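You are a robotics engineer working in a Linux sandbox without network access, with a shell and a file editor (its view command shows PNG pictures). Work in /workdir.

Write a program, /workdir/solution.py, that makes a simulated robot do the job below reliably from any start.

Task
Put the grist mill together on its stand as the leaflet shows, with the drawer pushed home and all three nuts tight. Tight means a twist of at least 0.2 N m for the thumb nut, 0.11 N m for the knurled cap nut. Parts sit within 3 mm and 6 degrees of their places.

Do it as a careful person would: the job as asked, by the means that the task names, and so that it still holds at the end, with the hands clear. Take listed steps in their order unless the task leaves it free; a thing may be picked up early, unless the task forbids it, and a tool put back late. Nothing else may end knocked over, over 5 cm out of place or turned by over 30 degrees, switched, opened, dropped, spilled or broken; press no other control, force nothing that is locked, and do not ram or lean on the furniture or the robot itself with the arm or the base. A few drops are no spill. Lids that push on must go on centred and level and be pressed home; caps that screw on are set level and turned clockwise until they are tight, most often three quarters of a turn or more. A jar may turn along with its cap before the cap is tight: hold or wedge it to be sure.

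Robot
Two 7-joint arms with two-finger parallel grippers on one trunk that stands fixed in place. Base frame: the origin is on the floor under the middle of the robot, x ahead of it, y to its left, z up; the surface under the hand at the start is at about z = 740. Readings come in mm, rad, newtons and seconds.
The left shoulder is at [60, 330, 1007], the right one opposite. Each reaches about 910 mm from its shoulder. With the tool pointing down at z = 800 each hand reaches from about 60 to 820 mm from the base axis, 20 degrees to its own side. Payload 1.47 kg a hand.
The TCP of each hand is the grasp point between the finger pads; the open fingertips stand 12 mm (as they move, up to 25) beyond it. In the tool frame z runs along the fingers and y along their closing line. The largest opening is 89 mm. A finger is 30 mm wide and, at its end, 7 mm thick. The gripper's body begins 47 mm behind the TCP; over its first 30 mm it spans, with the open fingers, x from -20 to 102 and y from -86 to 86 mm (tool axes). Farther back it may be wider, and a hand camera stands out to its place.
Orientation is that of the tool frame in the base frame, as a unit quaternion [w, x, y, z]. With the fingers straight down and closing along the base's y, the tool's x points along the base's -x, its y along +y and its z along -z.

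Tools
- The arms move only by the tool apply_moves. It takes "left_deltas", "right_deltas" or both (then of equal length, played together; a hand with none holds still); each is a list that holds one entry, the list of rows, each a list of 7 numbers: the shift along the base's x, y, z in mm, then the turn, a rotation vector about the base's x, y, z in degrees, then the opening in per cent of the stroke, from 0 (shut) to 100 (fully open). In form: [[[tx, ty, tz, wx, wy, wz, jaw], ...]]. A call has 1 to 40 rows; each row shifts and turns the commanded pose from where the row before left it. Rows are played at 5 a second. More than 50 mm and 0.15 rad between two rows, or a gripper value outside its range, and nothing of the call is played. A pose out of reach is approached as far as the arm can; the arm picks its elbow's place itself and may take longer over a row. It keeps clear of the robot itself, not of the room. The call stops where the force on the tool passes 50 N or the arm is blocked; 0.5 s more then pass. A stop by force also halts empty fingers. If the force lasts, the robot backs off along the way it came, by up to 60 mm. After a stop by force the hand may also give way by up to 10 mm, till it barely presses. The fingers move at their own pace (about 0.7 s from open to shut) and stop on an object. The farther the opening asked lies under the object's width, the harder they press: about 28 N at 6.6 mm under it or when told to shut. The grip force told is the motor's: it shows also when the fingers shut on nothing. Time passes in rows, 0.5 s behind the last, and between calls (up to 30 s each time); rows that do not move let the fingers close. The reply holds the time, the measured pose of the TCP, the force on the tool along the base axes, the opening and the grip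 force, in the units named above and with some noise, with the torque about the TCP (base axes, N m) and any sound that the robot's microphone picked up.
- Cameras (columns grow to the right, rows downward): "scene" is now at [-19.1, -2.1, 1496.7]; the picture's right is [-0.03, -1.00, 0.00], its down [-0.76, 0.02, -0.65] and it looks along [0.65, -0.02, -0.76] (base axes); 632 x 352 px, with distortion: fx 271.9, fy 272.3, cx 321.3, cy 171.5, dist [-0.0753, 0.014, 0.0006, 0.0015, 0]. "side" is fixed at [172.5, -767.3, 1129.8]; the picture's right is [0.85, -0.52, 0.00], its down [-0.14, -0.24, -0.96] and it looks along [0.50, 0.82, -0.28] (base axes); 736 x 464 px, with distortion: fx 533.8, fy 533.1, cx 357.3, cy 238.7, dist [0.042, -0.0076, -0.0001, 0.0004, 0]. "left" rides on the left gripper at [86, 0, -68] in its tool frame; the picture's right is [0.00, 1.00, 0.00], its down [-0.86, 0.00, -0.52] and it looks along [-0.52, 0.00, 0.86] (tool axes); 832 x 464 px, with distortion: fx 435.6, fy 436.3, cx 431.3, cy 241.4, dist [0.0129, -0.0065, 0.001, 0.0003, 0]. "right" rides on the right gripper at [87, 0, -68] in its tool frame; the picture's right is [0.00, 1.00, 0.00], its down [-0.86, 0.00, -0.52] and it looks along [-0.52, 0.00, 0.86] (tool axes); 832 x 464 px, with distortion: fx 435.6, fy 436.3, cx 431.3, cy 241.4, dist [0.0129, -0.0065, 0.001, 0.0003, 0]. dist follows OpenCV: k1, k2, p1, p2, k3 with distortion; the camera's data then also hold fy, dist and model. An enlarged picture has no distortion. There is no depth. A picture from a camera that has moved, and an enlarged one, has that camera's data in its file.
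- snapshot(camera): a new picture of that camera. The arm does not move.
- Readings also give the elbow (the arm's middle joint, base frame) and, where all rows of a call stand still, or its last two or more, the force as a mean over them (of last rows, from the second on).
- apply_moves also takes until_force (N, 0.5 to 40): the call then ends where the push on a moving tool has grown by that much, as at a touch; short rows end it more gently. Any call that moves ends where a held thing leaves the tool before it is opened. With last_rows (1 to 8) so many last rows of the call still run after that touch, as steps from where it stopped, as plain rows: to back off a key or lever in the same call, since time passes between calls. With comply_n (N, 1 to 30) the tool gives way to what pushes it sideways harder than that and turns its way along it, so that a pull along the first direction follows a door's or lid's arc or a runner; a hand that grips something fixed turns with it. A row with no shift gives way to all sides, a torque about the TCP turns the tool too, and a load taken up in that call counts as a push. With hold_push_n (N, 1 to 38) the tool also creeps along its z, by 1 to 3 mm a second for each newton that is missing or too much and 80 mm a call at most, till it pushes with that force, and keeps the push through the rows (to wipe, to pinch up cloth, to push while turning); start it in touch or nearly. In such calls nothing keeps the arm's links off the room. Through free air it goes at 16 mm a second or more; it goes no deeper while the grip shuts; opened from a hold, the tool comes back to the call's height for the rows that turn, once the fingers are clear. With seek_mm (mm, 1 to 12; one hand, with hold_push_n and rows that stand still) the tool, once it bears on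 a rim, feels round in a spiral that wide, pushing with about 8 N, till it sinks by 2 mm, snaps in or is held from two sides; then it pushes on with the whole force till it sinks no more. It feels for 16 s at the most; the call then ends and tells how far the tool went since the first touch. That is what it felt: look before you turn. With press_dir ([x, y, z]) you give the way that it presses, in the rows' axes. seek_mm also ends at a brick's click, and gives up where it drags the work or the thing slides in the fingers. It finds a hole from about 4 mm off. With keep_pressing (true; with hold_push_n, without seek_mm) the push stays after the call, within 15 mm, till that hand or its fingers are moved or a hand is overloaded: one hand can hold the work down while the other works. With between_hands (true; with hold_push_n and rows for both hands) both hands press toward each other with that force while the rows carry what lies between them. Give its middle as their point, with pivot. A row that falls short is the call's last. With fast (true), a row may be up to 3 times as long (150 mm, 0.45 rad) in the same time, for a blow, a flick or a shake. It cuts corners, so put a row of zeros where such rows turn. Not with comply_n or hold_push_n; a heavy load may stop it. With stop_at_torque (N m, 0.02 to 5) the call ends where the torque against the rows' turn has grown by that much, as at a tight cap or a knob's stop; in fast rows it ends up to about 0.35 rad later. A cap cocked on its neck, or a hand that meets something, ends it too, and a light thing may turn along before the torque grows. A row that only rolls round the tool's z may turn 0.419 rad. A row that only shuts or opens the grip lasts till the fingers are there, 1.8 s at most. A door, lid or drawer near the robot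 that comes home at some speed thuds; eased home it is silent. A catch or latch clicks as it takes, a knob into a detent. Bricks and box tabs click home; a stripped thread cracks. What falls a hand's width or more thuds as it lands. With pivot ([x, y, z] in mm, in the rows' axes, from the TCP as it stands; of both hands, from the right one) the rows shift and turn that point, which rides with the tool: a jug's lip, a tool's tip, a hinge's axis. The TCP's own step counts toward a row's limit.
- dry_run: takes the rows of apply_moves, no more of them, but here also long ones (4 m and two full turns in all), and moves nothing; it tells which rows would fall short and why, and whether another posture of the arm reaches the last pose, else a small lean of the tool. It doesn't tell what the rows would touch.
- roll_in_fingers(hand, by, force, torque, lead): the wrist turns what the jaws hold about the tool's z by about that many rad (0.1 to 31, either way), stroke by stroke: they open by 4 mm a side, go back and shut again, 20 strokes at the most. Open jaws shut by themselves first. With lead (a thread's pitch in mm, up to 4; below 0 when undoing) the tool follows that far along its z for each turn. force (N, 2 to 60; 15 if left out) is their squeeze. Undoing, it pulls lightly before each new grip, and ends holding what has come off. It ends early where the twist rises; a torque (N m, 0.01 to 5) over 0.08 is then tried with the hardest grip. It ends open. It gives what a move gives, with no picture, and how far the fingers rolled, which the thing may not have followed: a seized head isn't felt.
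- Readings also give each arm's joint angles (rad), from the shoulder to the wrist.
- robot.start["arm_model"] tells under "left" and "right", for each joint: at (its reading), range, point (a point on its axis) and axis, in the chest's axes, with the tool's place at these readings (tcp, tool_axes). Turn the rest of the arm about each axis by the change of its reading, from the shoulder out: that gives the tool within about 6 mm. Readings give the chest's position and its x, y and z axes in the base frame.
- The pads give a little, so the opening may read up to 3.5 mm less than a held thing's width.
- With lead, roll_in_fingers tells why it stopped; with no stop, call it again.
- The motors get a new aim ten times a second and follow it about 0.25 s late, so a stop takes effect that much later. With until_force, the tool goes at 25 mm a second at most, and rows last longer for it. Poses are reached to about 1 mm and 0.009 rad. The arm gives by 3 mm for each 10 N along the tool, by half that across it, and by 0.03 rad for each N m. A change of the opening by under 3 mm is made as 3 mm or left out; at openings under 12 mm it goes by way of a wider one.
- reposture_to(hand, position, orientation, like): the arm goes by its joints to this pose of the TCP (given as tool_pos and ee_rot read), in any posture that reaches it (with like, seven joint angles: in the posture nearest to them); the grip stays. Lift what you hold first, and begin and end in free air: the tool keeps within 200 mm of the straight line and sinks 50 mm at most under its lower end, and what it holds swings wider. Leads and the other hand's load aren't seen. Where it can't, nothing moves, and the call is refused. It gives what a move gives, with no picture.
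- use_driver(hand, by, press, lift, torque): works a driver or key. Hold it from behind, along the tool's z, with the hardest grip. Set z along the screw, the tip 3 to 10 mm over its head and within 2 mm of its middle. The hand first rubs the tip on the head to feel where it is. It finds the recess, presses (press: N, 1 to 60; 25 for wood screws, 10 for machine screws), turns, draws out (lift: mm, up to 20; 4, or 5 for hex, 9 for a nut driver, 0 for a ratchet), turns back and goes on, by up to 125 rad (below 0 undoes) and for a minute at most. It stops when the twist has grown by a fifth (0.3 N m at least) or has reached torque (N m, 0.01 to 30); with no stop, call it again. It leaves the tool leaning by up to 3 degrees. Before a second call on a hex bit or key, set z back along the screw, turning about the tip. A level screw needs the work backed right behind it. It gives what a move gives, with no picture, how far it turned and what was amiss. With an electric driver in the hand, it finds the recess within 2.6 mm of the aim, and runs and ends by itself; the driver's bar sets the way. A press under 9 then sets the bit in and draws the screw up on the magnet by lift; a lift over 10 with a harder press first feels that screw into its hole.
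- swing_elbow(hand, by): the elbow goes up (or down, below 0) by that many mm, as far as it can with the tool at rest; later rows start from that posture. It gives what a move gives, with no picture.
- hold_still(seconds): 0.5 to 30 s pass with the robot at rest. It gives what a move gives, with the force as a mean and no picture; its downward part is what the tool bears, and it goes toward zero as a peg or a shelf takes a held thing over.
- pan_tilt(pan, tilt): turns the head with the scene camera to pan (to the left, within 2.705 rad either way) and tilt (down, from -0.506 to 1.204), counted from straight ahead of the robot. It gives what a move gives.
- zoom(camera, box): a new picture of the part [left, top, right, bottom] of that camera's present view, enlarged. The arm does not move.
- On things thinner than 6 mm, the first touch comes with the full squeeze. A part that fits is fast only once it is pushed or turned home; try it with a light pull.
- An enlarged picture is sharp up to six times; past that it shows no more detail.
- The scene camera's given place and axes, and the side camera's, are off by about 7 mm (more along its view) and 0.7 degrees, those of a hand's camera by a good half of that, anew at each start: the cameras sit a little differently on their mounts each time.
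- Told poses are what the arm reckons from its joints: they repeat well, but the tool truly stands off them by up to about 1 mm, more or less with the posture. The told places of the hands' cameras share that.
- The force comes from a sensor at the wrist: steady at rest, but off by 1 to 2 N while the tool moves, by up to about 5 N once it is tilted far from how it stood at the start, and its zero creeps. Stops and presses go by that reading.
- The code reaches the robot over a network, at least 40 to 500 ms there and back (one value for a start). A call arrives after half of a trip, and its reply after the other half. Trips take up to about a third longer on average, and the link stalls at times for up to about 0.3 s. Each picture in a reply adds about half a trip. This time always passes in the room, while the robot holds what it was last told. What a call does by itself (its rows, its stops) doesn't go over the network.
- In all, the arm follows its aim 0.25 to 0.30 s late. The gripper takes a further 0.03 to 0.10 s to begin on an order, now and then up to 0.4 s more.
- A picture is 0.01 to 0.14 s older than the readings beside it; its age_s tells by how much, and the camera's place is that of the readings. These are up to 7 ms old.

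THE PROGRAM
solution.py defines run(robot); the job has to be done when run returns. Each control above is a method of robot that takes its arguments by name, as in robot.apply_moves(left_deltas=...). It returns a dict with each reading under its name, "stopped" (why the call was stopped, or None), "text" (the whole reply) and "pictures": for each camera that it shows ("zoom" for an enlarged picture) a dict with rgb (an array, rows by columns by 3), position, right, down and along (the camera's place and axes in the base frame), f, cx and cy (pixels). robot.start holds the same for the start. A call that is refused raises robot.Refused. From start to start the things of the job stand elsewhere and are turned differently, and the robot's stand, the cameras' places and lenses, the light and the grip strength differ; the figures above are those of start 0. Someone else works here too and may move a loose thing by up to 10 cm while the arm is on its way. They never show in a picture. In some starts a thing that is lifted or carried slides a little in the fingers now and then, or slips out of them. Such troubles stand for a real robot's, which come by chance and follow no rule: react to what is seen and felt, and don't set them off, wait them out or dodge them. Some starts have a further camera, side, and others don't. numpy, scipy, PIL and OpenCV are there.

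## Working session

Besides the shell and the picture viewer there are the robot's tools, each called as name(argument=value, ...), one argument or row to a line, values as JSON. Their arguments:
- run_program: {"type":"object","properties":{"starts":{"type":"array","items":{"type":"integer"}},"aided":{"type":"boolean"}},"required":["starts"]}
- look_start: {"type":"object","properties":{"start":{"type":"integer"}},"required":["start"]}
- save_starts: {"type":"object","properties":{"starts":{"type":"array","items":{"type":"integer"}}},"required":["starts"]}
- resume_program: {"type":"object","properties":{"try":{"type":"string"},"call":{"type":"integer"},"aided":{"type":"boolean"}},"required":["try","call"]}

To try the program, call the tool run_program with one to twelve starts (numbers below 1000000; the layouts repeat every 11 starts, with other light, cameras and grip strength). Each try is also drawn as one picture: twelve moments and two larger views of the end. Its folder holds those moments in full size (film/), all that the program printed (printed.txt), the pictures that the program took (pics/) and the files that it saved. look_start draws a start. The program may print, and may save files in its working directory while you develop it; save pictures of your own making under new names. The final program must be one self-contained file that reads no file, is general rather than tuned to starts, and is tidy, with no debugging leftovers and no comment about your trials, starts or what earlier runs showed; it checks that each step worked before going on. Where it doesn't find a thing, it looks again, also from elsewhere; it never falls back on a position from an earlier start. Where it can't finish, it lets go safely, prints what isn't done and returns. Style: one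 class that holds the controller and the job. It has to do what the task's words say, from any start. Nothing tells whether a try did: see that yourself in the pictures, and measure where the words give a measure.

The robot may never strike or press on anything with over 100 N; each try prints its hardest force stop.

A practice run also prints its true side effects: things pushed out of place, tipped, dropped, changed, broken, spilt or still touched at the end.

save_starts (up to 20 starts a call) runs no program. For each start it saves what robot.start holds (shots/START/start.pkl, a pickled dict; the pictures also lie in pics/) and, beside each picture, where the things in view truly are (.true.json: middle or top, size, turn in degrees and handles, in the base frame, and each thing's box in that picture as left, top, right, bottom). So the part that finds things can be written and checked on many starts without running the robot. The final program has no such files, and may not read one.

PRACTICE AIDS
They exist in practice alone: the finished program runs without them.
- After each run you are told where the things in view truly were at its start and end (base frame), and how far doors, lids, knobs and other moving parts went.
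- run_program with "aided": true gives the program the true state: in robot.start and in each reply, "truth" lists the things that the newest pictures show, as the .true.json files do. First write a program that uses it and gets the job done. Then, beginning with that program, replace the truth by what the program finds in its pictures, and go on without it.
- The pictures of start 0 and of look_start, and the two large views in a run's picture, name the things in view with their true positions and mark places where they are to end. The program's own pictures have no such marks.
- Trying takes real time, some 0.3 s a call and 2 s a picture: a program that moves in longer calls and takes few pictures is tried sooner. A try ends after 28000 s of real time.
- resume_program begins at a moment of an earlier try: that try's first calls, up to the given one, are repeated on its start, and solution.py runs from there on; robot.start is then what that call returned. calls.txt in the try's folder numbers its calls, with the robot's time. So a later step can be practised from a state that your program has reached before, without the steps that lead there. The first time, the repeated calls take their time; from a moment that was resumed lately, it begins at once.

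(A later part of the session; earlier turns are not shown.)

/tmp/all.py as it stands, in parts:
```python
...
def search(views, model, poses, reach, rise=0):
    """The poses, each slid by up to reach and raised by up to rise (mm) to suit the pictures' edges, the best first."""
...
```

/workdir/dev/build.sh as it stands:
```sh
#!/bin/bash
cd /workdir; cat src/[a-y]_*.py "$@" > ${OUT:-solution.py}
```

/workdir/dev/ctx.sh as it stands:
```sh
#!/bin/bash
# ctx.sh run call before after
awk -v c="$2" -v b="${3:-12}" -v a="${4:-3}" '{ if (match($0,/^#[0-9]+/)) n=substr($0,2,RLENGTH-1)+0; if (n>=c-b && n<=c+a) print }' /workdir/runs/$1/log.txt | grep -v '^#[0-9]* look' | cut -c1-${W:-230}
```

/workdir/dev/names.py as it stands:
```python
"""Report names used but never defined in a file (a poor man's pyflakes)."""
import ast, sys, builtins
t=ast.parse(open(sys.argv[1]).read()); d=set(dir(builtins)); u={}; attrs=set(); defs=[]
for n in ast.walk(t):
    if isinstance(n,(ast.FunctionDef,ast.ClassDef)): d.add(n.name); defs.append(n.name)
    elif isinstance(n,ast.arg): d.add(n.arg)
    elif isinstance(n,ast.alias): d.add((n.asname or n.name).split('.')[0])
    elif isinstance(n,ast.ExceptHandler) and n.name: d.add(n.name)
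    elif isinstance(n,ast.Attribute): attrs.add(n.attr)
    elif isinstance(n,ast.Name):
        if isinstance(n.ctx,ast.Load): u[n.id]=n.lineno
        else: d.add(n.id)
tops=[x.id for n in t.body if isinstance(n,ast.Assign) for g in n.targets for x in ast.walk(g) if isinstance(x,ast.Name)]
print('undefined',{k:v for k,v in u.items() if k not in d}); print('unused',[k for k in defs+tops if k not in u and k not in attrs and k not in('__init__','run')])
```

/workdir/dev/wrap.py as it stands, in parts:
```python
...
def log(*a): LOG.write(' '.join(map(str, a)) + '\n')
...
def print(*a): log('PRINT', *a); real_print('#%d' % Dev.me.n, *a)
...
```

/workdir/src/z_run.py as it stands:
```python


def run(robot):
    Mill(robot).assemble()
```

```bash
cd /workdir && export OMP_NUM_THREADS=1 OPENBLAS_NUM_THREADS=1; OUT=/tmp/final.py dev/build.sh src/z_run.py; python3 dev/names.py /tmp/final.py; (timeout 500 python3 dev/dry.py 0 3 2>&1 | tail -4) & (timeout 500 python3 dev/dry.py 8 10 2>&1 | tail -4); wait; dev/build.sh dev/wrap.py; rm -rf old/src_027; cp -r src old/src_027; df -h /workdir | tail -1
```

```text
undefined {}
unused []
8 34s cal7, cal7, sieve@l 0 c1(aside), bush@l 0 c1(aside), ring@l 10 c6(aside), nut@l 0 c2(aside), crank@r -10 c7(aside), drawer@l 0 c2, sieve@l 0 c0, bush@l 0 c0, spindle@r 0 c0, cone@r -48 c5, worm@l -48 c4, housing@l -55 c10, ring@r -55 c5, hopper@l -37 c5, sleeve@r -10 c2, sleeve@r 0 c0, bar@r 0 c0, nut@l 0 c0, [l c-1.3 tilt 0.0], nut@r -10 c1, [r c-1.4 tilt 0.0], bush@r -20 c2, crank@r 0 c0, cap@l 0 c0, [r c-0.8 tilt 0.0], [r c-0.8 tilt 0.0]
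10 35s cal6, cal7, housing@r -20 c9(aside), nut@l 0 c1(aside), drawer@l 0 c3, sieve@l 0 c0, bush@r 0 c0, spindle@r 0 c0, cone@l -48 c4, worm@l -48 c4, housing@l -55 c6, ring@l -55 c5, hopper@l -37 c5, sleeve@r 0 c0, sleeve@r 0 c0, bar@r 0 c0, nut@r 0 c0, [r c-1.2 tilt 0.0], nut@r 0 c0, [r c-1.5 tilt 0.0], bush@r -30 c3, crank@r 0 c1, cap@r -20 c2, [r c-0.9 tilt 0.0], [r c-0.9 tilt 0.0]
0 45s cal7, cal7, worm@l 0 c1(aside), housing@l -20 c6(aside), nut@l 10 c3(aside), crank@r 0 c2(aside), drawer@l 0 c2, sieve@l 0 c6, bush@r 0 c0, spindle@r 0 c0, cone@l -48 c4, worm@l -48 c4, housing@r -55 c6, ring@r -55 c5, hopper@l -37 c5, sleeve@r -10 c2, sleeve@r 0 c0, bar@r 0 c0, nut@r 0 c0, [l c-1.3 tilt 0.0], nut@r -30 c2, [r c-1.4 tilt 0.0], bush@r -10 c1, crank@r 0 c0, cap@r 0 c0, [r c-0.8 tilt 0.0], [r c-0.8 tilt 0.0]
3 27s cal6, cal5, no view left 400 300, cone@l 0 c1(aside), bush@l -10 c6(aside), drawer@l 0 c3, sieve@l 0 c0, bush@l 0 c0, spindle@r -10 c1, cone@l -48 c4, worm@l -48 c4, housing@l -55 c6, ring@l -55 c5, hopper@l -37 c5, sleeve@r -20 c3, sleeve@r -10 c2, bar@r -20 c2, nut@l 0 c0, [l c-1.1 tilt 0.0], nut@r 0 c0, [r c-0.9 tilt 0.0], bush@r -10 c1, crank@l 0 c1, cap@r -20 c2, [l c2.1 tilt 1.2], [l c2.1 tilt 1.2]
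/dev/vda        252G  6.0G   76G   8% /
```

run_program(
  starts=[52,63,68,69,70,71,72,73,74,75],
  aided=true,
)

```text
start 52: the program ran to its end; ended at 1576 s after 734 calls; force stops 0; side effects: none; picture: runs/027_start52/film.png
truly, at the start (base frame, mm): grits drawer middle [445.0, 304.0, 760.0], turned -7.0 degrees; sieve ring middle [426.0, -44.0, 745.0], turned -4.0 degrees; brass bush middle [795.0, -131.0, 748.0], turned -94.0 degrees; brass bush middle [504.0, -105.0, 748.0], turned -127.0 degrees; mill spindle middle [697.0, -366.0, 816.0], turned -91.0 degrees; cone burr middle [843.0, -293.0, 751.0], turned -93.0 degrees; feed worm middle [363.0, -311.0, 752.0], turned 59.0 degrees; burr housing middle [626.0, 180.0, 758.0], turned 151.0 degrees; ring burr middle [741.0, 55.0, 751.0], turned 94.0 degrees; enamel hopper middle [697.0, 347.0, 763.0], turned -163.0 degrees; spacer sleeve middle [699.0, -256.0, 790.0], turned -91.0 degrees; spacer sleeve middle [698.0, -306.0, 790.0], turned -91.0 degrees; bridge bar middle [642.0, -315.0, 760.0], turned -91.0 degrees; mill crank middle [790.0, -85.0, 759.0], turned -2.0 degrees; thumb nut middle [510.0, -43.0, 746.0], turned 45.0 degrees; thumb nut middle [685.0, -149.0, 746.0], turned -92.0 degrees
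truly, at the end (base frame, mm): grits drawer middle [615.0, -30.0, 766.0], turned -90.0 degrees; sieve ring middle [628.0, -30.0, 803.0], turned 55.0 degrees; brass bush middle [629.0, -30.0, 898.0], turned 164.0 degrees; brass bush middle [628.0, -30.0, 806.0], turned -94.0 degrees; mill spindle middle [629.0, -30.0, 867.0], turned 74.0 degrees; cone burr middle [628.0, -30.0, 829.0], turned 16.0 degrees; feed worm middle [629.0, -30.0, 852.0], turned 14.0 degrees; burr housing middle [628.0, -30.0, 816.0], turned -90.0 degrees; ring burr middle [627.0, -30.0, 832.0], turned -90.0 degrees; enamel hopper middle [627.0, -29.0, 857.0], turned 82.0 degrees; spacer sleeve middle [628.0, 36.0, 848.0], turned -124.0 degrees; spacer sleeve middle [628.0, -97.0, 848.0], turned 94.0 degrees; bridge bar middle [628.0, -30.0, 894.0], turned 90.0 degrees; mill crank middle [659.0, -49.0, 934.0], turned -31.0 degrees; thumb nut middle [628.0, 36.0, 904.0], turned 83.0 degrees; thumb nut middle [628.0, -96.0, 904.0], turned -142.0 degrees
#734 The mill is put together.
calls 734 cpu 70

start 63: the program ran to its end; ended at 1651 s after 738 calls; force stops 0; side effects: none; picture: runs/027_start63/film.png
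truly, at the start (base frame, mm): grits drawer middle [445.0, 304.0, 760.0], turned -7.0 degrees; sieve ring middle [426.0, -44.0, 745.0], turned -4.0 degrees; brass bush middle [795.0, -131.0, 748.0], turned -94.0 degrees; brass bush middle [504.0, -105.0, 748.0], turned -127.0 degrees; mill spindle middle [697.0, -366.0, 816.0], turned -91.0 degrees; cone burr middle [843.0, -293.0, 751.0], turned -93.0 degrees; feed worm middle [363.0, -311.0, 752.0], turned 59.0 degrees; burr housing middle [626.0, 180.0, 758.0], turned 151.0 degrees; ring burr middle [741.0, 55.0, 751.0], turned 94.0 degrees; enamel hopper middle [697.0, 347.0, 763.0], turned -163.0 degrees; spacer sleeve middle [699.0, -256.0, 790.0], turned -91.0 degrees; spacer sleeve middle [698.0, -306.0, 790.0], turned -91.0 degrees; bridge bar middle [642.0, -315.0, 760.0], turned -91.0 degrees; mill crank middle [790.0, -85.0, 759.0], turned -2.0 degrees; thumb nut middle [510.0, -43.0, 746.0], turned 45.0 degrees; thumb nut middle [685.0, -149.0, 746.0], turned -92.0 degrees
truly, at the end (base frame, mm): grits drawer middle [615.0, -30.0, 766.0], turned -90.0 degrees; sieve ring middle [628.0, -30.0, 803.0], turned 52.0 degrees; brass bush middle [629.0, -30.0, 898.0], turned 140.0 degrees; brass bush middle [628.0, -30.0, 806.0], turned -73.0 degrees; mill spindle middle [629.0, -30.0, 867.0], turned 75.0 degrees; cone burr middle [629.0, -30.0, 829.0], turned 17.0 degrees; feed worm middle [629.0, -30.0, 852.0], turned -44.0 degrees; burr housing middle [628.0, -30.0, 816.0], turned -90.0 degrees; ring burr middle [628.0, -29.0, 832.0], turned -90.0 degrees; enamel hopper middle [628.0, -29.0, 857.0], turned 150.0 degrees; spacer sleeve middle [628.0, 36.0, 848.0], turned 138.0 degrees; spacer sleeve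 middle [628.0, -96.0, 848.0], turned 92.0 degrees; bridge bar middle [628.0, -30.0, 894.0], turned 90.0 degrees; mill crank middle [660.0, -48.0, 934.0], turned -30.0 degrees; thumb nut middle [628.0, 36.0, 904.0], turned 81.0 degrees; thumb nut middle [628.0, -96.0, 904.0], turned -146.0 degrees
#738 The mill is put together.
calls 738 cpu 71

start 68: the program ran to its end; ended at 1484 s after 667 calls; force stops 0; side effects: none; picture: runs/027_start68/film.png
truly, at the start (base frame, mm): grits drawer middle [348.0, 314.0, 760.0], turned 117.0 degrees; sieve ring middle [686.0, 128.0, 745.0], turned 48.0 degrees; brass bush middle [688.0, -482.0, 748.0], turned 92.0 degrees; brass bush middle [839.0, -355.0, 748.0], turned -52.0 degrees; mill spindle middle [745.0, -334.0, 816.0], turned -92.0 degrees; cone burr middle [719.0, -119.0, 751.0], turned 91.0 degrees; feed worm middle [884.0, -403.0, 752.0], turned -14.0 degrees; burr housing middle [391.0, 71.0, 758.0], turned -79.0 degrees; ring burr middle [525.0, 176.0, 751.0], turned -40.0 degrees; enamel hopper middle [621.0, 379.0, 763.0], turned -137.0 degrees; spacer sleeve middle [749.0, -224.0, 790.0], turned -92.0 degrees; spacer sleeve middle [747.0, -274.0, 790.0], turned -92.0 degrees; bridge bar middle [691.0, -282.0, 760.0], turned -92.0 degrees; mill crank middle [773.0, -32.0, 759.0], turned -42.0 degrees; thumb nut middle [615.0, -433.0, 746.0], turned 110.0 degrees; thumb nut middle [558.0, -276.0, 746.0], turned 113.0 degrees
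truly, at the end (base frame, mm): grits drawer middle [615.0, -30.0, 766.0], turned -90.0 degrees; sieve ring middle [628.0, -30.0, 803.0], turned 82.0 degrees; brass bush middle [628.0, -30.0, 806.0], turned 17.0 degrees; brass bush middle [628.0, -30.0, 898.0], turned -105.0 degrees; mill spindle middle [629.0, -30.0, 867.0], turned 75.0 degrees; cone burr middle [628.0, -30.0, 829.0], turned 15.0 degrees; feed worm middle [629.0, -30.0, 852.0], turned -165.0 degrees; burr housing middle [627.0, -30.0, 816.0], turned -90.0 degrees; ring burr middle [627.0, -30.0, 832.0], turned -90.0 degrees; enamel hopper middle [628.0, -29.0, 857.0], turned 135.0 degrees; spacer sleeve middle [628.0, 36.0, 848.0], turned 153.0 degrees; spacer sleeve middle [627.0, -96.0, 848.0], turned 97.0 degrees; bridge bar middle [628.0, -31.0, 894.0], turned 90.0 degrees; mill crank middle [659.0, -49.0, 934.0], turned -31.0 degrees; thumb nut middle [628.0, -96.0, 904.0], turned 120.0 degrees; thumb nut middle [628.0, 36.0, 904.0], turned 133.0 degrees
#666 The mill is put together.
calls 666 cpu 60

start 69: the program ran to its end; ended at 1884 s after 765 calls; force stops 0; side effects: none; picture: runs/027_start69/film.png
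truly, at the start (base frame, mm): grits drawer middle [626.0, 314.0, 760.0], turned -95.0 degrees; sieve ring middle [560.0, 141.0, 745.0], turned 53.0 degrees; brass bush middle [536.0, -267.0, 748.0], turned -173.0 degrees; mill spindle middle [734.0, -293.0, 816.0], turned -88.0 degrees; cone burr middle [522.0, -4.0, 751.0], turned 131.0 degrees; feed worm middle [577.0, -131.0, 752.0], turned -110.0 degrees; burr housing middle [769.0, 239.0, 758.0], turned -99.0 degrees; ring burr middle [531.0, 496.0, 751.0], turned -35.0 degrees; enamel hopper middle [728.0, 447.0, 763.0], turned -87.0 degrees; spacer sleeve middle [731.0, -183.0, 790.0], turned -88.0 degrees; spacer sleeve middle [733.0, -233.0, 790.0], turned -88.0 degrees; bridge bar middle [677.0, -245.0, 760.0], turned -88.0 degrees; mill crank middle [396.0, 185.0, 759.0], turned 109.0 degrees; thumb nut middle [598.0, -190.0, 746.0], turned -144.0 degrees; thumb nut middle [519.0, -205.0, 746.0], turned -19.0 degrees; knurled cap nut middle [830.0, -348.0, 747.0], turned -111.0 degrees
truly, at the end (base frame, mm): grits drawer middle [666.0, 20.0, 766.0], turned -90.0 degrees; sieve ring middle [678.0, 20.0, 803.0], turned 13.0 degrees; brass bush middle [679.0, 20.0, 898.0], turned -15.0 degrees; mill spindle middle [679.0, 20.0, 867.0], turned 136.0 degrees; cone burr middle [679.0, 20.0, 829.0], turned -41.0 degrees; feed worm middle [679.0, 20.0, 852.0], turned 19.0 degrees; burr housing middle [678.0, 20.0, 816.0], turned -90.0 degrees; ring burr middle [678.0, 20.0, 832.0], turned -90.0 degrees; enamel hopper middle [678.0, 20.0, 857.0], turned -58.0 degrees; spacer sleeve middle [678.0, 86.0, 848.0], turned -138.0 degrees; spacer sleeve middle [678.0, -47.0, 848.0], turned 114.0 degrees;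 bridge bar middle [678.0, 20.0, 894.0], turned -90.0 degrees; mill crank middle [710.0, 2.0, 934.0], turned -29.0 degrees; thumb nut middle [678.0, -46.0, 904.0], turned -144.0 degrees; thumb nut middle [678.0, 86.0, 904.0], turned -168.0 degrees; knurled cap nut middle [679.0, 19.0, 933.0], turned -58.0 degrees
#158 fit the sieve ring: the part isn't where it was
#192 fit the sieve ring: the arm can't go there (it found no way there; nothing moved)
#761 The mill is put together.
calls 761 cpu 83

start 70: the program ran to its end; ended at 1599 s after 736 calls; force stops 0; side effects: none; picture: runs/027_start70/film.png
truly, at the start (base frame, mm): grits drawer middle [430.0, 404.0, 760.0], turned -121.0 degrees; sieve ring middle [338.0, 71.0, 745.0], turned -124.0 degrees; brass bush middle [817.0, -184.0, 748.0], turned -113.0 degrees; brass bush middle [440.0, -200.0, 748.0], turned -94.0 degrees; mill spindle middle [708.0, -325.0, 816.0], turned -67.0 degrees; cone burr middle [762.0, -505.0, 751.0], turned 111.0 degrees; feed worm middle [723.0, -145.0, 752.0], turned 4.0 degrees; burr housing middle [599.0, 131.0, 758.0], turned -171.0 degrees; ring burr middle [502.0, -98.0, 751.0], turned 154.0 degrees; enamel hopper middle [698.0, 253.0, 763.0], turned -169.0 degrees; spacer sleeve middle [664.0, -224.0, 790.0], turned -67.0 degrees; spacer sleeve middle [684.0, -270.0, 790.0], turned -67.0 degrees; bridge bar middle [636.0, -301.0, 760.0], turned -67.0 degrees; mill crank middle [578.0, 294.0, 759.0], turned -119.0 degrees; thumb nut middle [749.0, -69.0, 746.0], turned -100.0 degrees; thumb nut middle [874.0, -455.0, 746.0], turned 116.0 degrees
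truly, at the end (base frame, mm): grits drawer middle [615.0, -79.0, 766.0], turned -90.0 degrees; sieve ring middle [628.0, -80.0, 803.0], turned -65.0 degrees; brass bush middle [628.0, -80.0, 898.0], turned 135.0 degrees; brass bush middle [628.0, -80.0, 806.0], turned -41.0 degrees; mill spindle middle [629.0, -80.0, 867.0], turned 76.0 degrees; cone burr middle [629.0, -80.0, 829.0], turned -44.0 degrees; feed worm middle [629.0, -80.0, 852.0], turned 133.0 degrees; burr housing middle [628.0, -80.0, 816.0], turned -90.0 degrees; ring burr middle [627.0, -80.0, 832.0], turned -90.0 degrees; enamel hopper middle [627.0, -80.0, 857.0], turned 85.0 degrees; spacer sleeve middle [628.0, -14.0, 848.0], turned 47.0 degrees; spacer sleeve middle [628.0, -146.0, 848.0], turned 77.0 degrees; bridge bar middle [628.0, -80.0, 894.0], turned 90.0 degrees; mill crank middle [660.0, -98.0, 934.0], turned -29.0 degrees; thumb nut middle [628.0, -14.0, 904.0], turned 125.0 degrees; thumb nut middle [628.0, -146.0, 904.0], turned 11.0 degrees
#734 The mill is put together.
calls 734 cpu 80

start 71: the program ran to its end; ended at 1512 s after 686 calls; force stops 0; side effects: none; picture: runs/027_start71/film.png
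truly, at the start (base frame, mm): grits drawer middle [572.0, 393.0, 760.0], turned -104.0 degrees; sieve ring middle [538.0, 5.0, 745.0], turned 71.0 degrees; brass bush middle [562.0, -194.0, 748.0], turned 157.0 degrees; brass bush middle [371.0, -124.0, 748.0], turned 71.0 degrees; mill spindle middle [788.0, -314.0, 816.0], turned -72.0 degrees; cone burr middle [542.0, -131.0, 751.0], turned 129.0 degrees; feed worm middle [630.0, -169.0, 752.0], turned 111.0 degrees; burr housing middle [697.0, 242.0, 758.0], turned 163.0 degrees; ring burr middle [550.0, 126.0, 751.0], turned 26.0 degrees; enamel hopper middle [748.0, 446.0, 763.0], turned -146.0 degrees; spacer sleeve middle [754.0, -209.0, 790.0], turned -72.0 degrees; spacer sleeve middle [769.0, -257.0, 790.0], turned -72.0 degrees; bridge bar middle [719.0, -284.0, 760.0], turned -72.0 degrees; mill crank middle [845.0, 25.0, 759.0], turned 15.0 degrees; thumb nut middle [679.0, -125.0, 746.0], turned -86.0 degrees; thumb nut middle [502.0, -249.0, 746.0], turned -48.0 degrees
truly, at the end (base frame, mm): grits drawer middle [665.0, 19.0, 766.0], turned -90.0 degrees; sieve ring middle [678.0, 20.0, 803.0], turned 130.0 degrees; brass bush middle [679.0, 20.0, 898.0], turned 164.0 degrees; brass bush middle [678.0, 20.0, 806.0], turned 129.0 degrees; mill spindle middle [679.0, 20.0, 867.0], turned 135.0 degrees; cone burr middle [679.0, 20.0, 829.0], turned -45.0 degrees; feed worm middle [679.0, 20.0, 852.0], turned -164.0 degrees; burr housing middle [677.0, 20.0, 816.0], turned -90.0 degrees; ring burr middle [678.0, 20.0, 832.0], turned 90.0 degrees; enamel hopper middle [678.0, 21.0, 857.0], turned 165.0 degrees; spacer sleeve middle [678.0, 86.0, 848.0], turned 48.0 degrees; spacer sleeve middle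 [678.0, -46.0, 848.0], turned -33.0 degrees; bridge bar middle [678.0, 20.0, 894.0], turned -90.0 degrees; mill crank middle [710.0, 2.0, 934.0], turned -30.0 degrees; thumb nut middle [678.0, -46.0, 904.0], turned 155.0 degrees; thumb nut middle [678.0, 86.0, 904.0], turned -99.0 degrees
#685 The mill is put together.
calls 685 cpu 59

start 72: the program ran to its end; ended at 1814 s after 676 calls; force stops 0; side effects: none; picture: runs/027_start72/film.png
truly, at the start (base frame, mm): grits drawer middle [479.0, 342.0, 760.0], turned 3.0 degrees; sieve ring middle [777.0, -10.0, 745.0], turned -156.0 degrees; brass bush middle [393.0, -80.0, 748.0], turned -105.0 degrees; brass bush middle [515.0, -399.0, 748.0], turned -29.0 degrees; mill spindle middle [762.0, -326.0, 816.0], turned -103.0 degrees; cone burr middle [540.0, -169.0, 751.0], turned 125.0 degrees; feed worm middle [635.0, -385.0, 752.0], turned 90.0 degrees; burr housing middle [734.0, 176.0, 758.0], turned -88.0 degrees; ring burr middle [567.0, 229.0, 751.0], turned 75.0 degrees; enamel hopper middle [706.0, 423.0, 763.0], turned -29.0 degrees; spacer sleeve middle [786.0, -219.0, 790.0], turned -103.0 degrees; spacer sleeve middle [775.0, -268.0, 790.0], turned -103.0 degrees; bridge bar middle [718.0, -265.0, 760.0], turned -103.0 degrees; mill crank middle [556.0, 122.0, 759.0], turned 114.0 degrees; thumb nut middle [465.0, -252.0, 746.0], turned -10.0 degrees; thumb nut middle [465.0, 26.0, 746.0], turned 33.0 degrees
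truly, at the end (base frame, mm): grits drawer middle [615.0, -30.0, 766.0], turned -90.0 degrees; sieve ring middle [628.0, -30.0, 803.0], turned 75.0 degrees; brass bush middle [628.0, -30.0, 806.0], turned -73.0 degrees; brass bush middle [628.0, -31.0, 898.0], turned 10.0 degrees; mill spindle middle [628.0, -31.0, 867.0], turned 74.0 degrees; cone burr middle [628.0, -31.0, 829.0], turned -164.0 degrees; feed worm middle [628.0, -30.0, 852.0], turned -46.0 degrees; burr housing middle [628.0, -30.0, 816.0], turned -90.0 degrees; ring burr middle [627.0, -30.0, 832.0], turned 91.0 degrees; enamel hopper middle [627.0, -30.0, 857.0], turned -150.0 degrees; spacer sleeve middle [628.0, -96.0, 848.0], turned 172.0 degrees; spacer sleeve middle [628.0, 35.0, 848.0], turned -172.0 degrees; bridge bar middle [627.0, -30.0, 894.0], turned 90.0 degrees; mill crank middle [659.0, -49.0, 934.0], turned -31.0 degrees; thumb nut middle [628.0, 36.0, 904.0], turned 9.0 degrees; thumb nut middle [628.0, -96.0, 904.0], turned 70.0 degrees
#675 The mill is put together.
calls 675 cpu 56

start 73: the program ran to its end; ended at 1699 s after 883 calls; force stops 0; side effects: none; picture: runs/027_start73/film.png
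truly, at the start (base frame, mm): grits drawer middle [483.0, 362.0, 760.0], turned -161.0 degrees; sieve ring middle [511.0, 75.0, 745.0], turned 37.0 degrees; brass bush middle [669.0, 102.0, 748.0], turned -83.0 degrees; brass bush middle [449.0, 6.0, 748.0], turned -18.0 degrees; mill spindle middle [705.0, -284.0, 816.0], turned -84.0 degrees; cone burr middle [727.0, 80.0, 751.0], turned -157.0 degrees; feed worm middle [887.0, -106.0, 752.0], turned -104.0 degrees; burr housing middle [688.0, 238.0, 758.0], turned 169.0 degrees; ring burr middle [510.0, 176.0, 751.0], turned -137.0 degrees; enamel hopper middle [705.0, 411.0, 763.0], turned -2.0 degrees; spacer sleeve middle [695.0, -174.0, 790.0], turned -84.0 degrees; spacer sleeve middle [700.0, -224.0, 790.0], turned -84.0 degrees; bridge bar middle [645.0, -239.0, 760.0], turned -84.0 degrees; mill crank middle [460.0, -70.0, 759.0], turned 147.0 degrees; thumb nut middle [749.0, 1.0, 746.0], turned 0.0 degrees; thumb nut middle [808.0, -68.0, 746.0], turned 93.0 degrees
truly, at the end (base frame, mm): grits drawer middle [615.0, -30.0, 766.0], turned -90.0 degrees; sieve ring middle [628.0, -30.0, 803.0], turned 94.0 degrees; brass bush middle [628.0, -30.0, 806.0], turned -110.0 degrees; brass bush middle [361.0, -1.0, 748.0], turned -48.0 degrees; mill spindle middle [628.0, -31.0, 867.0], turned -90.0 degrees; cone burr middle [580.0, 115.0, 751.0], turned -59.0 degrees; feed worm middle [540.0, -200.0, 752.0], turned -151.0 degrees; burr housing middle [360.0, 219.0, 758.0], turned 80.0 degrees; ring burr middle [494.0, 181.0, 751.0], turned -131.0 degrees; enamel hopper middle [705.0, 411.0, 763.0], turned -2.0 degrees; spacer sleeve middle [695.0, -174.0, 790.0], turned -84.0 degrees; spacer sleeve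 middle [700.0, -224.0, 790.0], turned -84.0 degrees; bridge bar middle [645.0, -239.0, 760.0], turned -84.0 degrees; mill crank middle [360.0, -160.0, 759.0], turned 147.0 degrees; thumb nut middle [749.0, 1.0, 746.0], turned 0.0 degrees; thumb nut middle [808.0, -68.0, 746.0], turned 93.0 degrees
#331 fit the cone burr: the part slipped out of the fingers
#436 fit the cone burr: the part isn't found
#555 fit the cone burr: the part isn't found
#711 fit the cone burr: the part isn't found
#793 fit the cone burr: the part isn't found
#875 fit the cone burr: the part isn't found
#875 fit the cone burr: giving up
#878 Not done: fit the cone burr, fit the feed worm, fit the burr housing, fit the ring burr, fit the hopper, fit the left sleeve, fit the right sleeve, fit the bridge bar, fit the left thumb nut, fit the right thumb nut, fit the upper bush, fit the crank, fit the cap nut, turn the crank to its place.
calls 878 cpu 426

start 74: the program ran to its end; ended at 2216 s after 982 calls; force stops 0; side effects: none; picture: runs/027_start74/film.png
truly, at the start (base frame, mm): grits drawer middle [445.0, 304.0, 760.0], turned -7.0 degrees; sieve ring middle [426.0, -44.0, 745.0], turned -4.0 degrees; brass bush middle [795.0, -131.0, 748.0], turned -94.0 degrees; brass bush middle [504.0, -105.0, 748.0], turned -127.0 degrees; mill spindle middle [697.0, -366.0, 816.0], turned -91.0 degrees; cone burr middle [843.0, -293.0, 751.0], turned -93.0 degrees; feed worm middle [363.0, -311.0, 752.0], turned 59.0 degrees; burr housing middle [626.0, 180.0, 758.0], turned 151.0 degrees; ring burr middle [741.0, 55.0, 751.0], turned 94.0 degrees; enamel hopper middle [697.0, 347.0, 763.0], turned -163.0 degrees; spacer sleeve middle [699.0, -256.0, 790.0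], turned -91.0 degrees; spacer sleeve middle [698.0, -306.0, 790.0], turned -91.0 degrees; bridge bar middle [642.0, -315.0, 760.0], turned -91.0 degrees; mill crank middle [790.0, -85.0, 759.0], turned -2.0 degrees; thumb nut middle [510.0, -43.0, 746.0], turned 45.0 degrees; thumb nut middle [685.0, -149.0, 746.0], turned -92.0 degrees
truly, at the end (base frame, mm): grits drawer middle [615.0, -30.0, 766.0], turned -90.0 degrees; sieve ring middle [628.0, -30.0, 803.0], turned 54.0 degrees; brass bush middle [629.0, -30.0, 898.0], turned 165.0 degrees; brass bush middle [628.0, -30.0, 806.0], turned -98.0 degrees; mill spindle middle [629.0, -30.0, 867.0], turned 75.0 degrees; cone burr middle [628.0, -30.0, 829.0], turned 17.0 degrees; feed worm middle [629.0, -30.0, 852.0], turned -45.0 degrees; burr housing middle [627.0, -30.0, 816.0], turned -90.0 degrees; ring burr middle [628.0, -30.0, 832.0], turned -91.0 degrees; enamel hopper middle [627.0, -31.0, 857.0], turned 114.0 degrees; spacer sleeve middle [628.0, 36.0, 848.0], turned 137.0 degrees; spacer sleeve middle [627.0, -96.0, 848.0], turned 86.0 degrees; bridge bar middle [628.0, -31.0, 894.0], turned 90.0 degrees; mill crank middle [660.0, -48.0, 934.0], turned -30.0 degrees; thumb nut middle [628.0, 36.0, 904.0], turned 83.0 degrees; thumb nut middle [628.0, -96.0, 904.0], turned -154.0 degrees
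#466 fit the hopper: the part isn't seen in its seat
#531 fit the hopper: the part isn't where it was
#620 fit the hopper: the part slipped out of the fingers
#981 The mill is put together.
calls 981 cpu 289

start 75: the program ran to its end; ended at 1917 s after 734 calls; force stops 0; side effects: none; picture: runs/027_start75/film.png
truly, at the start (base frame, mm): grits drawer middle [466.0, 471.0, 760.0], turned -94.0 degrees; sieve ring middle [474.0, 217.0, 745.0], turned 17.0 degrees; brass bush middle [602.0, -193.0, 748.0], turned 87.0 degrees; brass bush middle [804.0, -8.0, 748.0], turned -138.0 degrees; mill spindle middle [746.0, -225.0, 816.0], turned -90.0 degrees; cone burr middle [483.0, -333.0, 751.0], turned -92.0 degrees; feed worm middle [493.0, 99.0, 752.0], turned 84.0 degrees; burr housing middle [722.0, 320.0, 758.0], turned -77.0 degrees; ring burr middle [405.0, 335.0, 751.0], turned -3.0 degrees; enamel hopper middle [703.0, 483.0, 763.0], turned -103.0 degrees; spacer sleeve middle [746.0, -115.0, 790.0], turned -90.0 degrees; spacer sleeve middle [746.0, -165.0, 790.0], turned -90.0 degrees; bridge bar middle [690.0, -175.0, 760.0], turned -90.0 degrees; mill crank middle [759.0, 82.0, 759.0], turned 131.0 degrees; thumb nut middle [626.0, -49.0, 746.0], turned -69.0 degrees; thumb nut middle [529.0, -79.0, 746.0], turned -68.0 degrees
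truly, at the end (base frame, mm): grits drawer middle [615.0, 71.0, 766.0], turned -90.0 degrees; sieve ring middle [628.0, 70.0, 803.0], turned 47.0 degrees; brass bush middle [628.0, 70.0, 806.0], turned 118.0 degrees; brass bush middle [629.0, 70.0, 898.0], turned 135.0 degrees; mill spindle middle [629.0, 70.0, 867.0], turned 135.0 degrees; cone burr middle [629.0, 70.0, 829.0], turned 73.0 degrees; feed worm middle [629.0, 70.0, 852.0], turned 75.0 degrees; burr housing middle [628.0, 70.0, 816.0], turned -90.0 degrees; ring burr middle [628.0, 70.0, 832.0], turned -90.0 degrees; enamel hopper middle [629.0, 70.0, 857.0], turned 168.0 degrees; spacer sleeve middle [628.0, 137.0, 848.0], turned -118.0 degrees; spacer sleeve middle [628.0, 4.0, 848.0], turned 24.0 degrees; bridge bar middle [628.0, 69.0, 894.0], turned -90.0 degrees; mill crank middle [661.0, 52.0, 934.0], turned -30.0 degrees; thumb nut middle [628.0, 4.0, 904.0], turned -170.0 degrees; thumb nut middle [628.0, 136.0, 904.0], turned -33.0 degrees
#451 fit the left thumb nut: the fingers have missed the part
#733 The mill is put together.
calls 733 cpu 81
```

```bash
cd /workdir; W=170 dev/ctx.sh 027_start73 331 6 0; awk '/slipped out/{f=1} f' runs/027_start73/log.txt | grep "== \|PRINT\|pin " | cut -c1-150 | head -48
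```

```text
#325 t520 apply l[ -0.2  -0.  -10.   -0.    0.   -0.2]  -> [604.  146.1 818.7] w51.5 F[0.0, 0.1, 0.1] j7 -2.29 
#326 t523 apply l[  0.   0. -50.   0.   0.   0.] until_f=6 -> [603.8 146.8 768.3] w51.5 F[-0.3, -0.1, 0.0] j7 -2.34 
#327 t525 apply l[0. 0. 0. 0. 0. 0.]  -> [603.5 146.9 768.8] w38.2 F[-0.3, -0.1, -0.1] j7 -2.34 
    fit cone 0.69 d [ 0.3  0.  -0. ] r[0.  0.  0.2]
#330 t529 apply l[ 0.  0. 60.  0.  0.  0.] until_f=12 -> [603.6 146.4 829. ] w38.2 F[-0.3, 0.1, -1.4] j7 -2.28 
== fetched cone left lean -48 cost 4.4 width 37.6
#331 t531 repos l  -> [ 606.8  144.8 1018.9] w0.0 F[-0.2, 0.2, -0.2] j7 -2.02 [-0.09  0.63  0.2   1.18  0.63  1.7 ]stopped (left hand): the held thing left the tool; the 
     TEXT ['heard: thud']
PRINT fit the cone burr: the part slipped out of the fingers
PRINT fit the cone burr: the part slipped out of the fingers
    pin cone score 0.75 ev 100.1 [566.2 164.9 762. ] r[ -33.7 -176.8   -0. ]
    pin ring score 0.16 ev -46.0 [543.  172.2 765. ] r[-19.9  91.8  18.6]
    pin ring score 0.16 ev -44.2 [542.4 172.4 766.7] r[-7.9 92.1 36.3]
== examine (array([572. , 171.5, 740. ]),) 59s cpu; stand [628.1 -29.5 798. ] r[-0.  0. -0.]; missing ['ring']; cone [566.2 164.9 762. ] r[ -33.7 -176
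    pin ring score 0.46 ev 87.9 [628.3 -29.7 831.9] r[170.2 -58.4   0.5]
== examine (array([628.13, -29.5 , 818.  ]),) 24s cpu; stand [628.1 -29.5 798. ] r[-0.  0. -0.]; missing ['ring']; cone [566.2 164.9 762. ] r[ -33.7 -
    pin ring score 0.84 ev 309.2 [493.7 181.3 740. ] r[ 0.  -0.  49.6]
== examine (array([483.5, 171.5, 740. ]),) 24s cpu; stand [628.1 -29.5 798. ] r[-0.  0. -0.]; missing []; ring [493.7 181.3 740. ] r[ 0.  -0.  49.6] 0
== survey (0,) 111s cpu; stand [628.1 -29.5 798. ] r[-0.  0. -0.]; missing []; hopper [705.5 411.6 740. ] r[-0.   0.   5.3] 0.66, sleeve [ 695.3 -173.
== fetched cone left lean 39 cost 49.8 width 37.6
    pin cone score 0.33 ev 12.7 [581.8 126.3 737.1] r[-2.3  2.3 44.5]
== examine (array([596.43, 153.21, 740.  ]),) 15s cpu; stand [628.1 -29.5 798. ] r[-0.  0. -0.]; missing ['cone']; ring [493.7 181.3 740. ] r[ 0.  -0.
PRINT fit the cone burr: the part isn't found
    pin cone score 0.73 ev 86.7 [575.1 116.3 762. ] r[  28.4 -177.7    0. ]
== examine (array([579.5, 123.5, 740. ]),) 14s cpu; stand [628.1 -29.5 798. ] r[-0.  0. -0.]; missing []; cone [575.1 116.3 762. ] r[  28.4 -177.7    
== survey (0,) 19s cpu; stand [628.1 -29.5 798. ] r[-0.  0. -0.]; missing []; hopper [705.5 411.6 740. ] r[-0.   0.   5.3] 0.66, sleeve [ 695.3 -173.7
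== fetched cone left lean -64 cost 49.9 width 37.6
    pin cone score 0.73 ev 79.7 [561.  128.5 761.5] r[  70.1 -165.7    0.2]
== examine (array([592.83, 156.95, 740.  ]),) 13s cpu; stand [628.1 -29.5 798. ] r[-0.  0. -0.]; missing []; cone [561.  128.5 761.5] r[  70.1 -165.7 
== fetched cone left lean 39 cost 49.9 width 37.6
    pin cone score 0.37 ev 8.2 [584.2 124.9 738.4] r[-35.8 123.1  81.5]
== examine (array([597.77, 152.12, 740.  ]),) 13s cpu; stand [628.1 -29.5 798. ] r[-0.  0. -0.]; missing ['cone']; ring [493.7 181.3 740. ] r[ 0.  -0.
PRINT fit the cone burr: the part isn't found
    pin cone score 0.75 ev 90.6 [577.8 120.3 762. ] r[  22.5 -178.6    0. ]
== examine (array([582.5, 128. , 740. ]),) 13s cpu; stand [628.1 -29.5 798. ] r[-0.  0. -0.]; missing []; cone [577.8 120.3 762. ] r[  22.5 -178.6    
== survey (0,) 18s cpu; stand [628.1 -29.5 798. ] r[-0.  0. -0.]; missing []; hopper [705.5 411.6 740. ] r[-0.   0.   5.3] 0.66, sleeve [ 695.3 -173.7
== fetched cone left lean -64 cost 49.8 width 37.6
    pin cone score 0.72 ev 79.7 [559.  130.1 761.6] r[ 12.8 177.5   4.5]
== examine (array([592.24, 157.75, 740.  ]),) 14s cpu; stand [628.1 -29.5 798. ] r[-0.  0. -0.]; missing []; cone [559.  130.1 761.6] r[ 12.8 177.5   
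== fetched cone left lean -64 cost 49.3 width 37.6
    pin cone score 0.77 ev 84.6 [574.5 121.2 761.6] r[  6.8 179.8   0.2]
== examine (array([595.94, 153.69, 740.  ]),) 15s cpu; stand [628.1 -29.5 798. ] r[-0.  0. -0.]; missing []; cone [574.5 121.2 761.6] r[  6.8 179.8   
== fetched cone left lean 39 cost 49.9 width 37.6
    pin cone score 0.32 ev 10.0 [583.9 133.  738.5] r[-16.7   7.2  -5.2]
== examine (array([596.69, 152.97, 740.  ]),) 14s cpu; stand [628.1 -29.5 798. ] r[-0.  0. -0.]; missing ['cone']; ring [493.7 181.3 740. ] r[ 0.  -0.
PRINT fit the cone burr: the part isn't found
    pin cone score 0.73 ev 90.1 [578.  123.5 762. ] r[ -36.3 -176.3    0. ]
== examine (array([582.5, 131. , 740. ]),) 14s cpu; stand [628.1 -29.5 798. ] r[-0.  0. -0.]; missing []; cone [578.  123.5 762. ] r[ -36.3 -176.3    
== survey (0,) 19s cpu; stand [628.1 -29.5 798. ] r[-0.  0. -0.]; missing []; hopper [705.5 411.6 740. ] r[-0.   0.   5.3] 0.66, sleeve [ 695.3 -173.7
== fetched cone left lean -64 cost 49.8 width 37.6
    pin cone score 0.32 ev 8.3 [584.2 124.8 738.6] r[-18.4   3.7 -27.5]
== examine (array([598.64, 151.54, 740.  ]),) 13s cpu; stand [628.1 -29.5 798. ] r[-0.  0. -0.]; missing ['cone']; ring [493.7 181.3 740. ] r[ 0.  -0.
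PRINT fit the cone burr: the part isn't found
    pin cone score 0.74 ev 94.6 [578.1 115.6 762. ] r[ -36.7 -176.2    0. ]
== examine (array([584. , 123.5, 740. ]),) 14s cpu; stand [628.1 -29.5 798. ] r[-0.  0. -0.]; missing []; cone [578.1 115.6 762. ] r[ -36.7 -176.2    
== survey (0,) 19s cpu; stand [628.1 -29.5 798. ] r[-0.  0. -0.]; missing []; hopper [705.5 411.6 740. ] r[-0.   0.   5.3] 0.66, sleeve [ 695.3 -173.7
== fetched cone left lean -64 cost 49.9 width 37.6
```

```bash
cd /workdir && W=170 dev/ctx.sh 027_start74 466 14 0; awk '/seen in its seat/{f=1} f' runs/027_start74/log.txt | grep "== \|PRINT\|pin " | sed 's/stand \[.*missing/missing/' | cut -c1-190 | head -44
```

```text
    TRUTH held enamel hopper [0.26 0.38 0.5 ] yaw 125.0 tilt 0
    fit hopper 0.89 d [-0.2  0.3  0.1] r[ 0.3 -0.1  0.2]
    fit hopper 0.91 d [-0.   0.4 -0.2] r[ 0.4 -0.3  0.2]
    fit hopper 0.91 d [-0.   0.4 -0.2] r[ 0.4 -0.3  0. ]
    fit stand 0.72 d [ 0.1 -0.1 -0. ] r[ 0.  0. -0.]
#454 t761 apply l[ 0.4 -1.9 -7.3 -0.2  0.1 -0.1]  -> [ 581.2  -40.5 1009.3] w4.4 F[-1.9, 0.1, -0.6] j7 -1.21 
#455 t766 apply l[   0.     0.  -111.7    0.     0.     0. ] until_f=7 -> [581.7 -40.6 909.1] w4.4 F[-2.0, 0.0, 0.1] j7 -1.43 stopped in row 23 (left hand): TOUCH
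#456 t784 apply l[0. 0. 0. 0. 0. 0.] hold_pu=8,seek_mm=3,press_d=[0, 0, -1] -> [583.8 -40.1 902.7] w4.4 F[-2.3, -0.9, 7.1] j7 -1.45 
     TEXT ['the left tool went since the first touch: [1.4, 0.3, -6.3]']
#457 t785 apply l[ 0.   0.  -5.6  0.   0.   0. ] until_f=7 -> [583.8 -41.4 899.5] w5.2 F[-3.1, -1.1, 11.6] j7 -1.46 
#458 t786 apply l[0.  0.  2.4 0.  0.  0. ]  -> [583.8 -41.3 899.5] w5.2 F[-0.9, -1.6, 7.9] j7 -1.46 
#459 t788 apply l[0. 0. 0. 0. 0. 0.]  -> [584.7 -40.3 901.4] w8.1 F[-1.6, 0.3, 0.3] j7 -1.47 
#460 t789 apply l[0. 0. 5. 0. 0. 0.] until_f=8 -> [582.6 -38.6 898. ] w8.5 F[-1.5, -0.4, 1.4] j7 -1.44 
#461 t790 apply l[0. 0. 0. 0. 0. 0.]  -> [582.6 -38.5 898. ] w11.1 F[-1.8, -0.1, 0.9] j7 -1.44 
#462 t792 apply l[0. 0. 8. 0. 0. 0.] until_f=8 -> [582.3 -38.5 905.4] w11.1 F[-1.5, 0.5, 0.2] j7 -1.43 
#463 t793 apply l[0. 0. 0. 0. 0. 0.]  -> [582.4 -38.4 905.7] w18.5 F[-1.6, 0.2, 0.7] j7 -1.43 
#464 t797 apply l[ 0.  0. 93.  0.  0.  0.] until_f=8 -> [582.1 -38.5 998.8] w18.5 F[-1.9, 0.1, 0.0] j7 -1.24 
    fit hopper 0.17 d [-0.2  1.  -0. ] r[ 0. -0.  0.]
PRINT fit the hopper: the part isn't seen in its seat
PRINT fit the hopper: the part isn't seen in its seat
    pin hopper score 0.38 ev 22.9 [642.6 -31.6 789.9] r[137.2   6.8 110.8]
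== examine (array([702.5, -43. , 740. ]),) 33s cpu; missing ['hopper']; crank [ 498.9 -335.1  740. ] r[ 0.   0.  88.2] 0.00
    pin hopper score 0.69 ev 303.3 [626.8 -27.8 841.8] r[  -2.7  -17.2 -176.1]
== examine (array([627.86, -30.09, 834.  ]),) 35s cpu; missing []; hopper [626.8 -27.8 841.8] r[  -2.7  -17.2 -176.1] 0.00
== survey (0,) 73s cpu; missing []; bush [ 794.6 -131.   740. ] r[0.  0.  9.4] 0.66, sleeve [ 699.6 -256.6  748. ] r[  -0.    -0.  -103.2] 0.73, sleeve [ 698.5 -306.6  748. ] r[ -0.  -0. -80
PRINT fit the hopper: the part isn't where it was
    pin hopper score 0.35 ev 37.3 [647.1 -29.1 808.2] r[134.4  13.4 107.5]
== examine (array([702.5, -41.5, 740. ]),) 35s cpu; missing ['hopper']; crank [ 498.9 -335.1  740. ] r[ 0.   0.  88.2] 0.00
    pin hopper score 0.68 ev 289.1 [626.8 -27.9 841.9] r[ -5.2  12.6 120.7]
== examine (array([627.86, -30.09, 834.  ]),) 36s cpu; missing []; hopper [626.8 -27.9 841.9] r[ -5.2  12.6 120.7] 0.00
== survey (0,) 75s cpu; missing []; bush [ 794.6 -131.   740. ] r[0.  0.  9.4] 0.66, sleeve [ 699.6 -256.6  748. ] r[  -0.    -0.  -103.2] 0.73, sleeve [ 698.5 -306.6  748. ] r[ -0.  -0. -80
== fetched hopper left lean -30 cost 5.0 width 4.0
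PRINT fit the hopper: the part slipped out of the fingers
    pin hopper score 0.71 ev 387.4 [542.1 159.7 740.1] r[-0.1 -0.1  2.1]
== examine (array([543.5, 153.5, 740. ]),) 39s cpu; missing []; hopper [542.1 159.7 740.1] r[-0.1 -0.1  2.1] 0.00
== survey (0,) 43s cpu; missing []; bush [ 794.6 -131.   740. ] r[0.  0.  9.4] 0.66, sleeve [ 699.6 -256.6  748. ] r[  -0.    -0.  -103.2] 0.73, sleeve [ 698.5 -306.6  748. ] r[ -0.  -0. -80
== fetched hopper left lean -37 cost 4.6 width 4.0
==== fit the left sleeve (call 692)
== fetched sleeve right lean -10 cost 2.3 width 16.0
==== fit the right sleeve (call 718)
== fetched sleeve right lean 0 cost 0.4 width 16.0
==== fit the bridge bar (call 743)
== fetched bar right lean 0 cost 0.4 width 28.0
==== fit the left thumb nut (call 768)
== fetched nut left lean 0 cost 0.0 width 26.6
==== fit the right thumb nut (call 810)
== fetched nut right lean 0 cost 1.5 width 26.6
==== fit the upper bush (call 855)
== fetched bush right lean -20 cost 2.1 width 21.9
==== fit the crank (call 881)
== fetched crank right lean 0 cost 0.4 width 14.0
==== fit the cap nut (call 907)
== fetched cap left lean 0 cost 0.4 width 22.0
==== turn the crank to its place (call 963)
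PRINT The mill is put together.
```

```bash
cd /workdir && python3 - <<'E'
import glob,re,collections
S=collections.defaultdict(list); N=collections.Counter()
for d in sorted(glob.glob('runs/02[3-7]_*')):
    tag=None
    for l in open(d+'/log.txt'):
        m=re.match(r'==== (.*) \(call',l)
        if m: tag=m[1]; N[tag]+=1
        m=re.search(r'went since the first touch: (\[.*?\])',l)
        if m: S[tag].append(d[7:].replace('_start',':')+m[1].replace(' ',''))
for k in N: print(k,N[k],len(S[k]),' '.join(S[k][:14]))
E
W=200 dev/ctx.sh 027_start69 192 10 2; awk '/fit the sieve/{f=1} f' runs/027_start69/log.txt | grep "== \|PRINT\|pin \|REFUSED" | sed 's/stand \[.*missing/missing/' | cut -c1-160 | head -20
```

```text
find the stand 44 0 
gauge the cameras 44 0 
find the parts 44 0 
fit the drawer 43 0 
fit the sieve ring 41 2 3:46[0.3,0.5,-0.4] 6:54[-0.7,0.5,0.0]
fit the lower bush 41 0 
fit the spindle 41 0 
fit the cone burr 40 2 4:56[0.3,0.9,-46.3] 6:51[1.3,-0.1,-2.1]
fit the feed worm 39 29 3:49[-1.4,-1.3,-24.6] 3:52[-0.8,1.1,-23.8] 3:53[-1.3,-0.4,-0.4] 3:53[-0.9,-1.2,-0.7] 3:53[-1.1,-1.2,-0.8] 4:52[-0.4,-0.8,-0.9] 4:54[-0.9,0.6,-24.7] 4:56[0.8,2.9,-24.0] 4:56[-2.2,0.0,-0.4] 4:56[-1.3,1.0,-0.2] 4:56[-1.7,0.4,-0.1] 4:56[1.0,-0.6,0.0] 4:57[-1.0,-1.0,-0.5] 4:57[-1.0,2.3,-24.2]
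fit the burr housing 37 8 3:47[1.5,1.0,-2.6] 3:50[1.2,2.8,-67.0] 3:50[2.6,-2.0,-5.8] 4:60[-1.1,-0.8,-80.2] 4:60[2.7,0.6,-2.9] 6:60[-0.4,0.3,-80.2] 7:63[-1.4,1.1,-79.9] 7:71[-0.1,0.0,-79.6]
fit the ring burr 37 1 7:71[-2.5,0.7,-2.2]
fit the hopper 37 3 4:52[3.0,-0.7,-5.1] 4:52[-1.9,-0.1,-7.5] 7:74[1.4,0.3,-6.3]
fit the left sleeve 37 7 3:46[-3.5,1.3,-59.2] 3:47[-2.2,-2.1,-65.0] 3:52[-5.0,2.4,-79.9] 3:53[-1.2,-0.5,-0.4] 3:55[-1.6,-0.5,-20.1] 3:55[-2.7,3.1,-73.1] 3:57[-3.3,2.2,-72.1]
fit the right sleeve 37 11 3:47[-2.5,-0.4,-20.0] 3:47[-1.0,0.6,-5.2] 3:47[-2.0,0.5,-45.1] 3:49[-3.2,1.4,-58.0] 3:53[1.6,-2.6,-33.0] 3:53[-3.1,-3.0,-2.5] 3:53[2.3,2.1,-64.3] 3:57[0.6,0.0,-79.4] 4:53[0.5,0.4,-0.2] 4:54[-0.2,-1.2,-1.3] 6:54[0.2,-1.5,-1.6]
fit the bridge bar 36 6 3:49[-1.4,-0.9,0.0] 3:55[-0.1,0.3,-4.5] 4:62[-0.9,-1.2,-8.1] 6:65[0.1,-0.5,-4.3] 7:63[0.2,-0.5,-0.3] 7:75[0.5,-1.0,-1.5]
fit the left thumb nut 35 0 
fit the right thumb nut 35 0 
fit the upper bush 35 1 7:75[-0.6,-0.7,-8.2]
fit the crank 33 0 
fit the cap nut 33 0 
turn the crank to its place 30 0 
#182 t349 repos r  -> [ 531.7 -181.  1068. ] w88.9 F[0.4, 2.0, -0.2] j7 0.54 [ 0.37 -0.3  -0.    2.26 -0.29  0.7 ]
#185 t354 repos r  -> [ 711.6 -280.  1067.6] w88.9 F[0.3, 2.2, 0.1] j7 0.12 [ 0.1   0.21 -0.02  1.7  -0.06  0.69]
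#188 t358 repos r  -> [ 711.4  -80.1 1067.6] w88.9 F[0.2, 2.3, -0.1] j7 0.55 [ 0.46  0.4  -0.04  1.42 -0.26  0.84]
REFUSED reposture_to it found no way there; nothing moved
#191 t366 repos r  -> [556.6  66.1 951.8] w88.9 F[1.1, 2.5, -1.0] j7 1.42 [ 0.81  0.45  0.08  1.64 -0.9   1.05]
REFUSED reposture_to it found no way there; nothing moved
#192 t368 repos r  -> [477.7 128.1 931.8] w88.9 F[1.3, 3.6, -1.0] j7 1.86 [ 0.99  0.47  0.15  1.75 -1.23  1.16]
REFUSED reposture_to it found no way there; nothing moved
== examine (array([576.5, 198.5, 740. ]),) 0s cpu; stand [677.9  19.8 798. ] r[-0. -0.  0.]; missing ['sieve']; bush [520.1 240.  740. ] r[ 0.   0.  48.5] 0.00
== survey (0,) 4s cpu; stand [677.9  19.8 798. ] r[-0. -0.  0.]; missing ['sieve']; bush [ 536.4 -267.   740. ] r[ 0.  -0.  16.2] 0.58, spindle [ 734.7 -293.7  748. ] r[-0.   0.  -1.2] 0.58, worm [ 57
PRINT fit the sieve ring: the arm can't go there (it found no way there; nothing moved)
#193 t370 apply l[0. 0. 0. 0. 0. 0.]  -> [ 300.2  360.1 1100.1] w88.9 F[-0.2, -0.2, 0.1] j7 -0.17 
#194 t371 apply r[0. 0. 0. 0. 0. 0.]  -> [477.5 128.1 931.4] w88.9 F[1.0, 3.9, -1.2] j7 1.86 
==== fit the sieve ring (call 154)
PRINT fit the sieve ring: the part isn't where it was
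REFUSED reposture_to it found no way there; nothing moved
REFUSED reposture_to it found no way there; nothing moved
REFUSED reposture_to it found no way there; nothing moved
== examine (array([576.5, 198.5, 740. ]),) 0s cpu; missing ['sieve']; bush [520.1 240.  740. ] r[ 0.   0.  48.5] 0.00
== survey (0,) 4s cpu; missing ['sieve']; bush [ 536.4 -267.   740. ] r[ 0.  -0.  16.2] 0.58, spindle [ 734.7 -293.7  748. ] r[-0.   0.  -1.2] 0.58, worm [ 577.
PRINT fit the sieve ring: the arm can't go there (it found no way there; nothing moved)
    pin sieve score 0.72 ev 258.3 [575.5 197.3 740. ] r[-0.   0.  -0.6]
== examine (array([576.5, 197. , 740. ]),) 8s cpu; missing []; sieve [575.5 197.3 740. ] r[-0.   0.  -0.6] 0.00
== survey (0,) 12s cpu; missing []; bush [ 536.4 -267.   740. ] r[ 0.  -0.  16.2] 0.58, spindle [ 734.7 -293.7  748. ] r[-0.   0.  -1.2] 0.58, worm [ 577.3 -131
== fetched sieve left lean 0 cost 0.4 width 56.0
==== fit the lower bush (call 258)
== fetched bush left lean 0 cost 0.4 width 21.9
==== fit the spindle (call 284)
== fetched spindle right lean -10 cost 0.8 width 12.0
==== fit the cone burr (call 317)
== fetched cone left lean -48 cost 4.4 width 37.6
REFUSED reposture_to it found no way there; nothing moved
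==== fit the feed worm (call 345)
```

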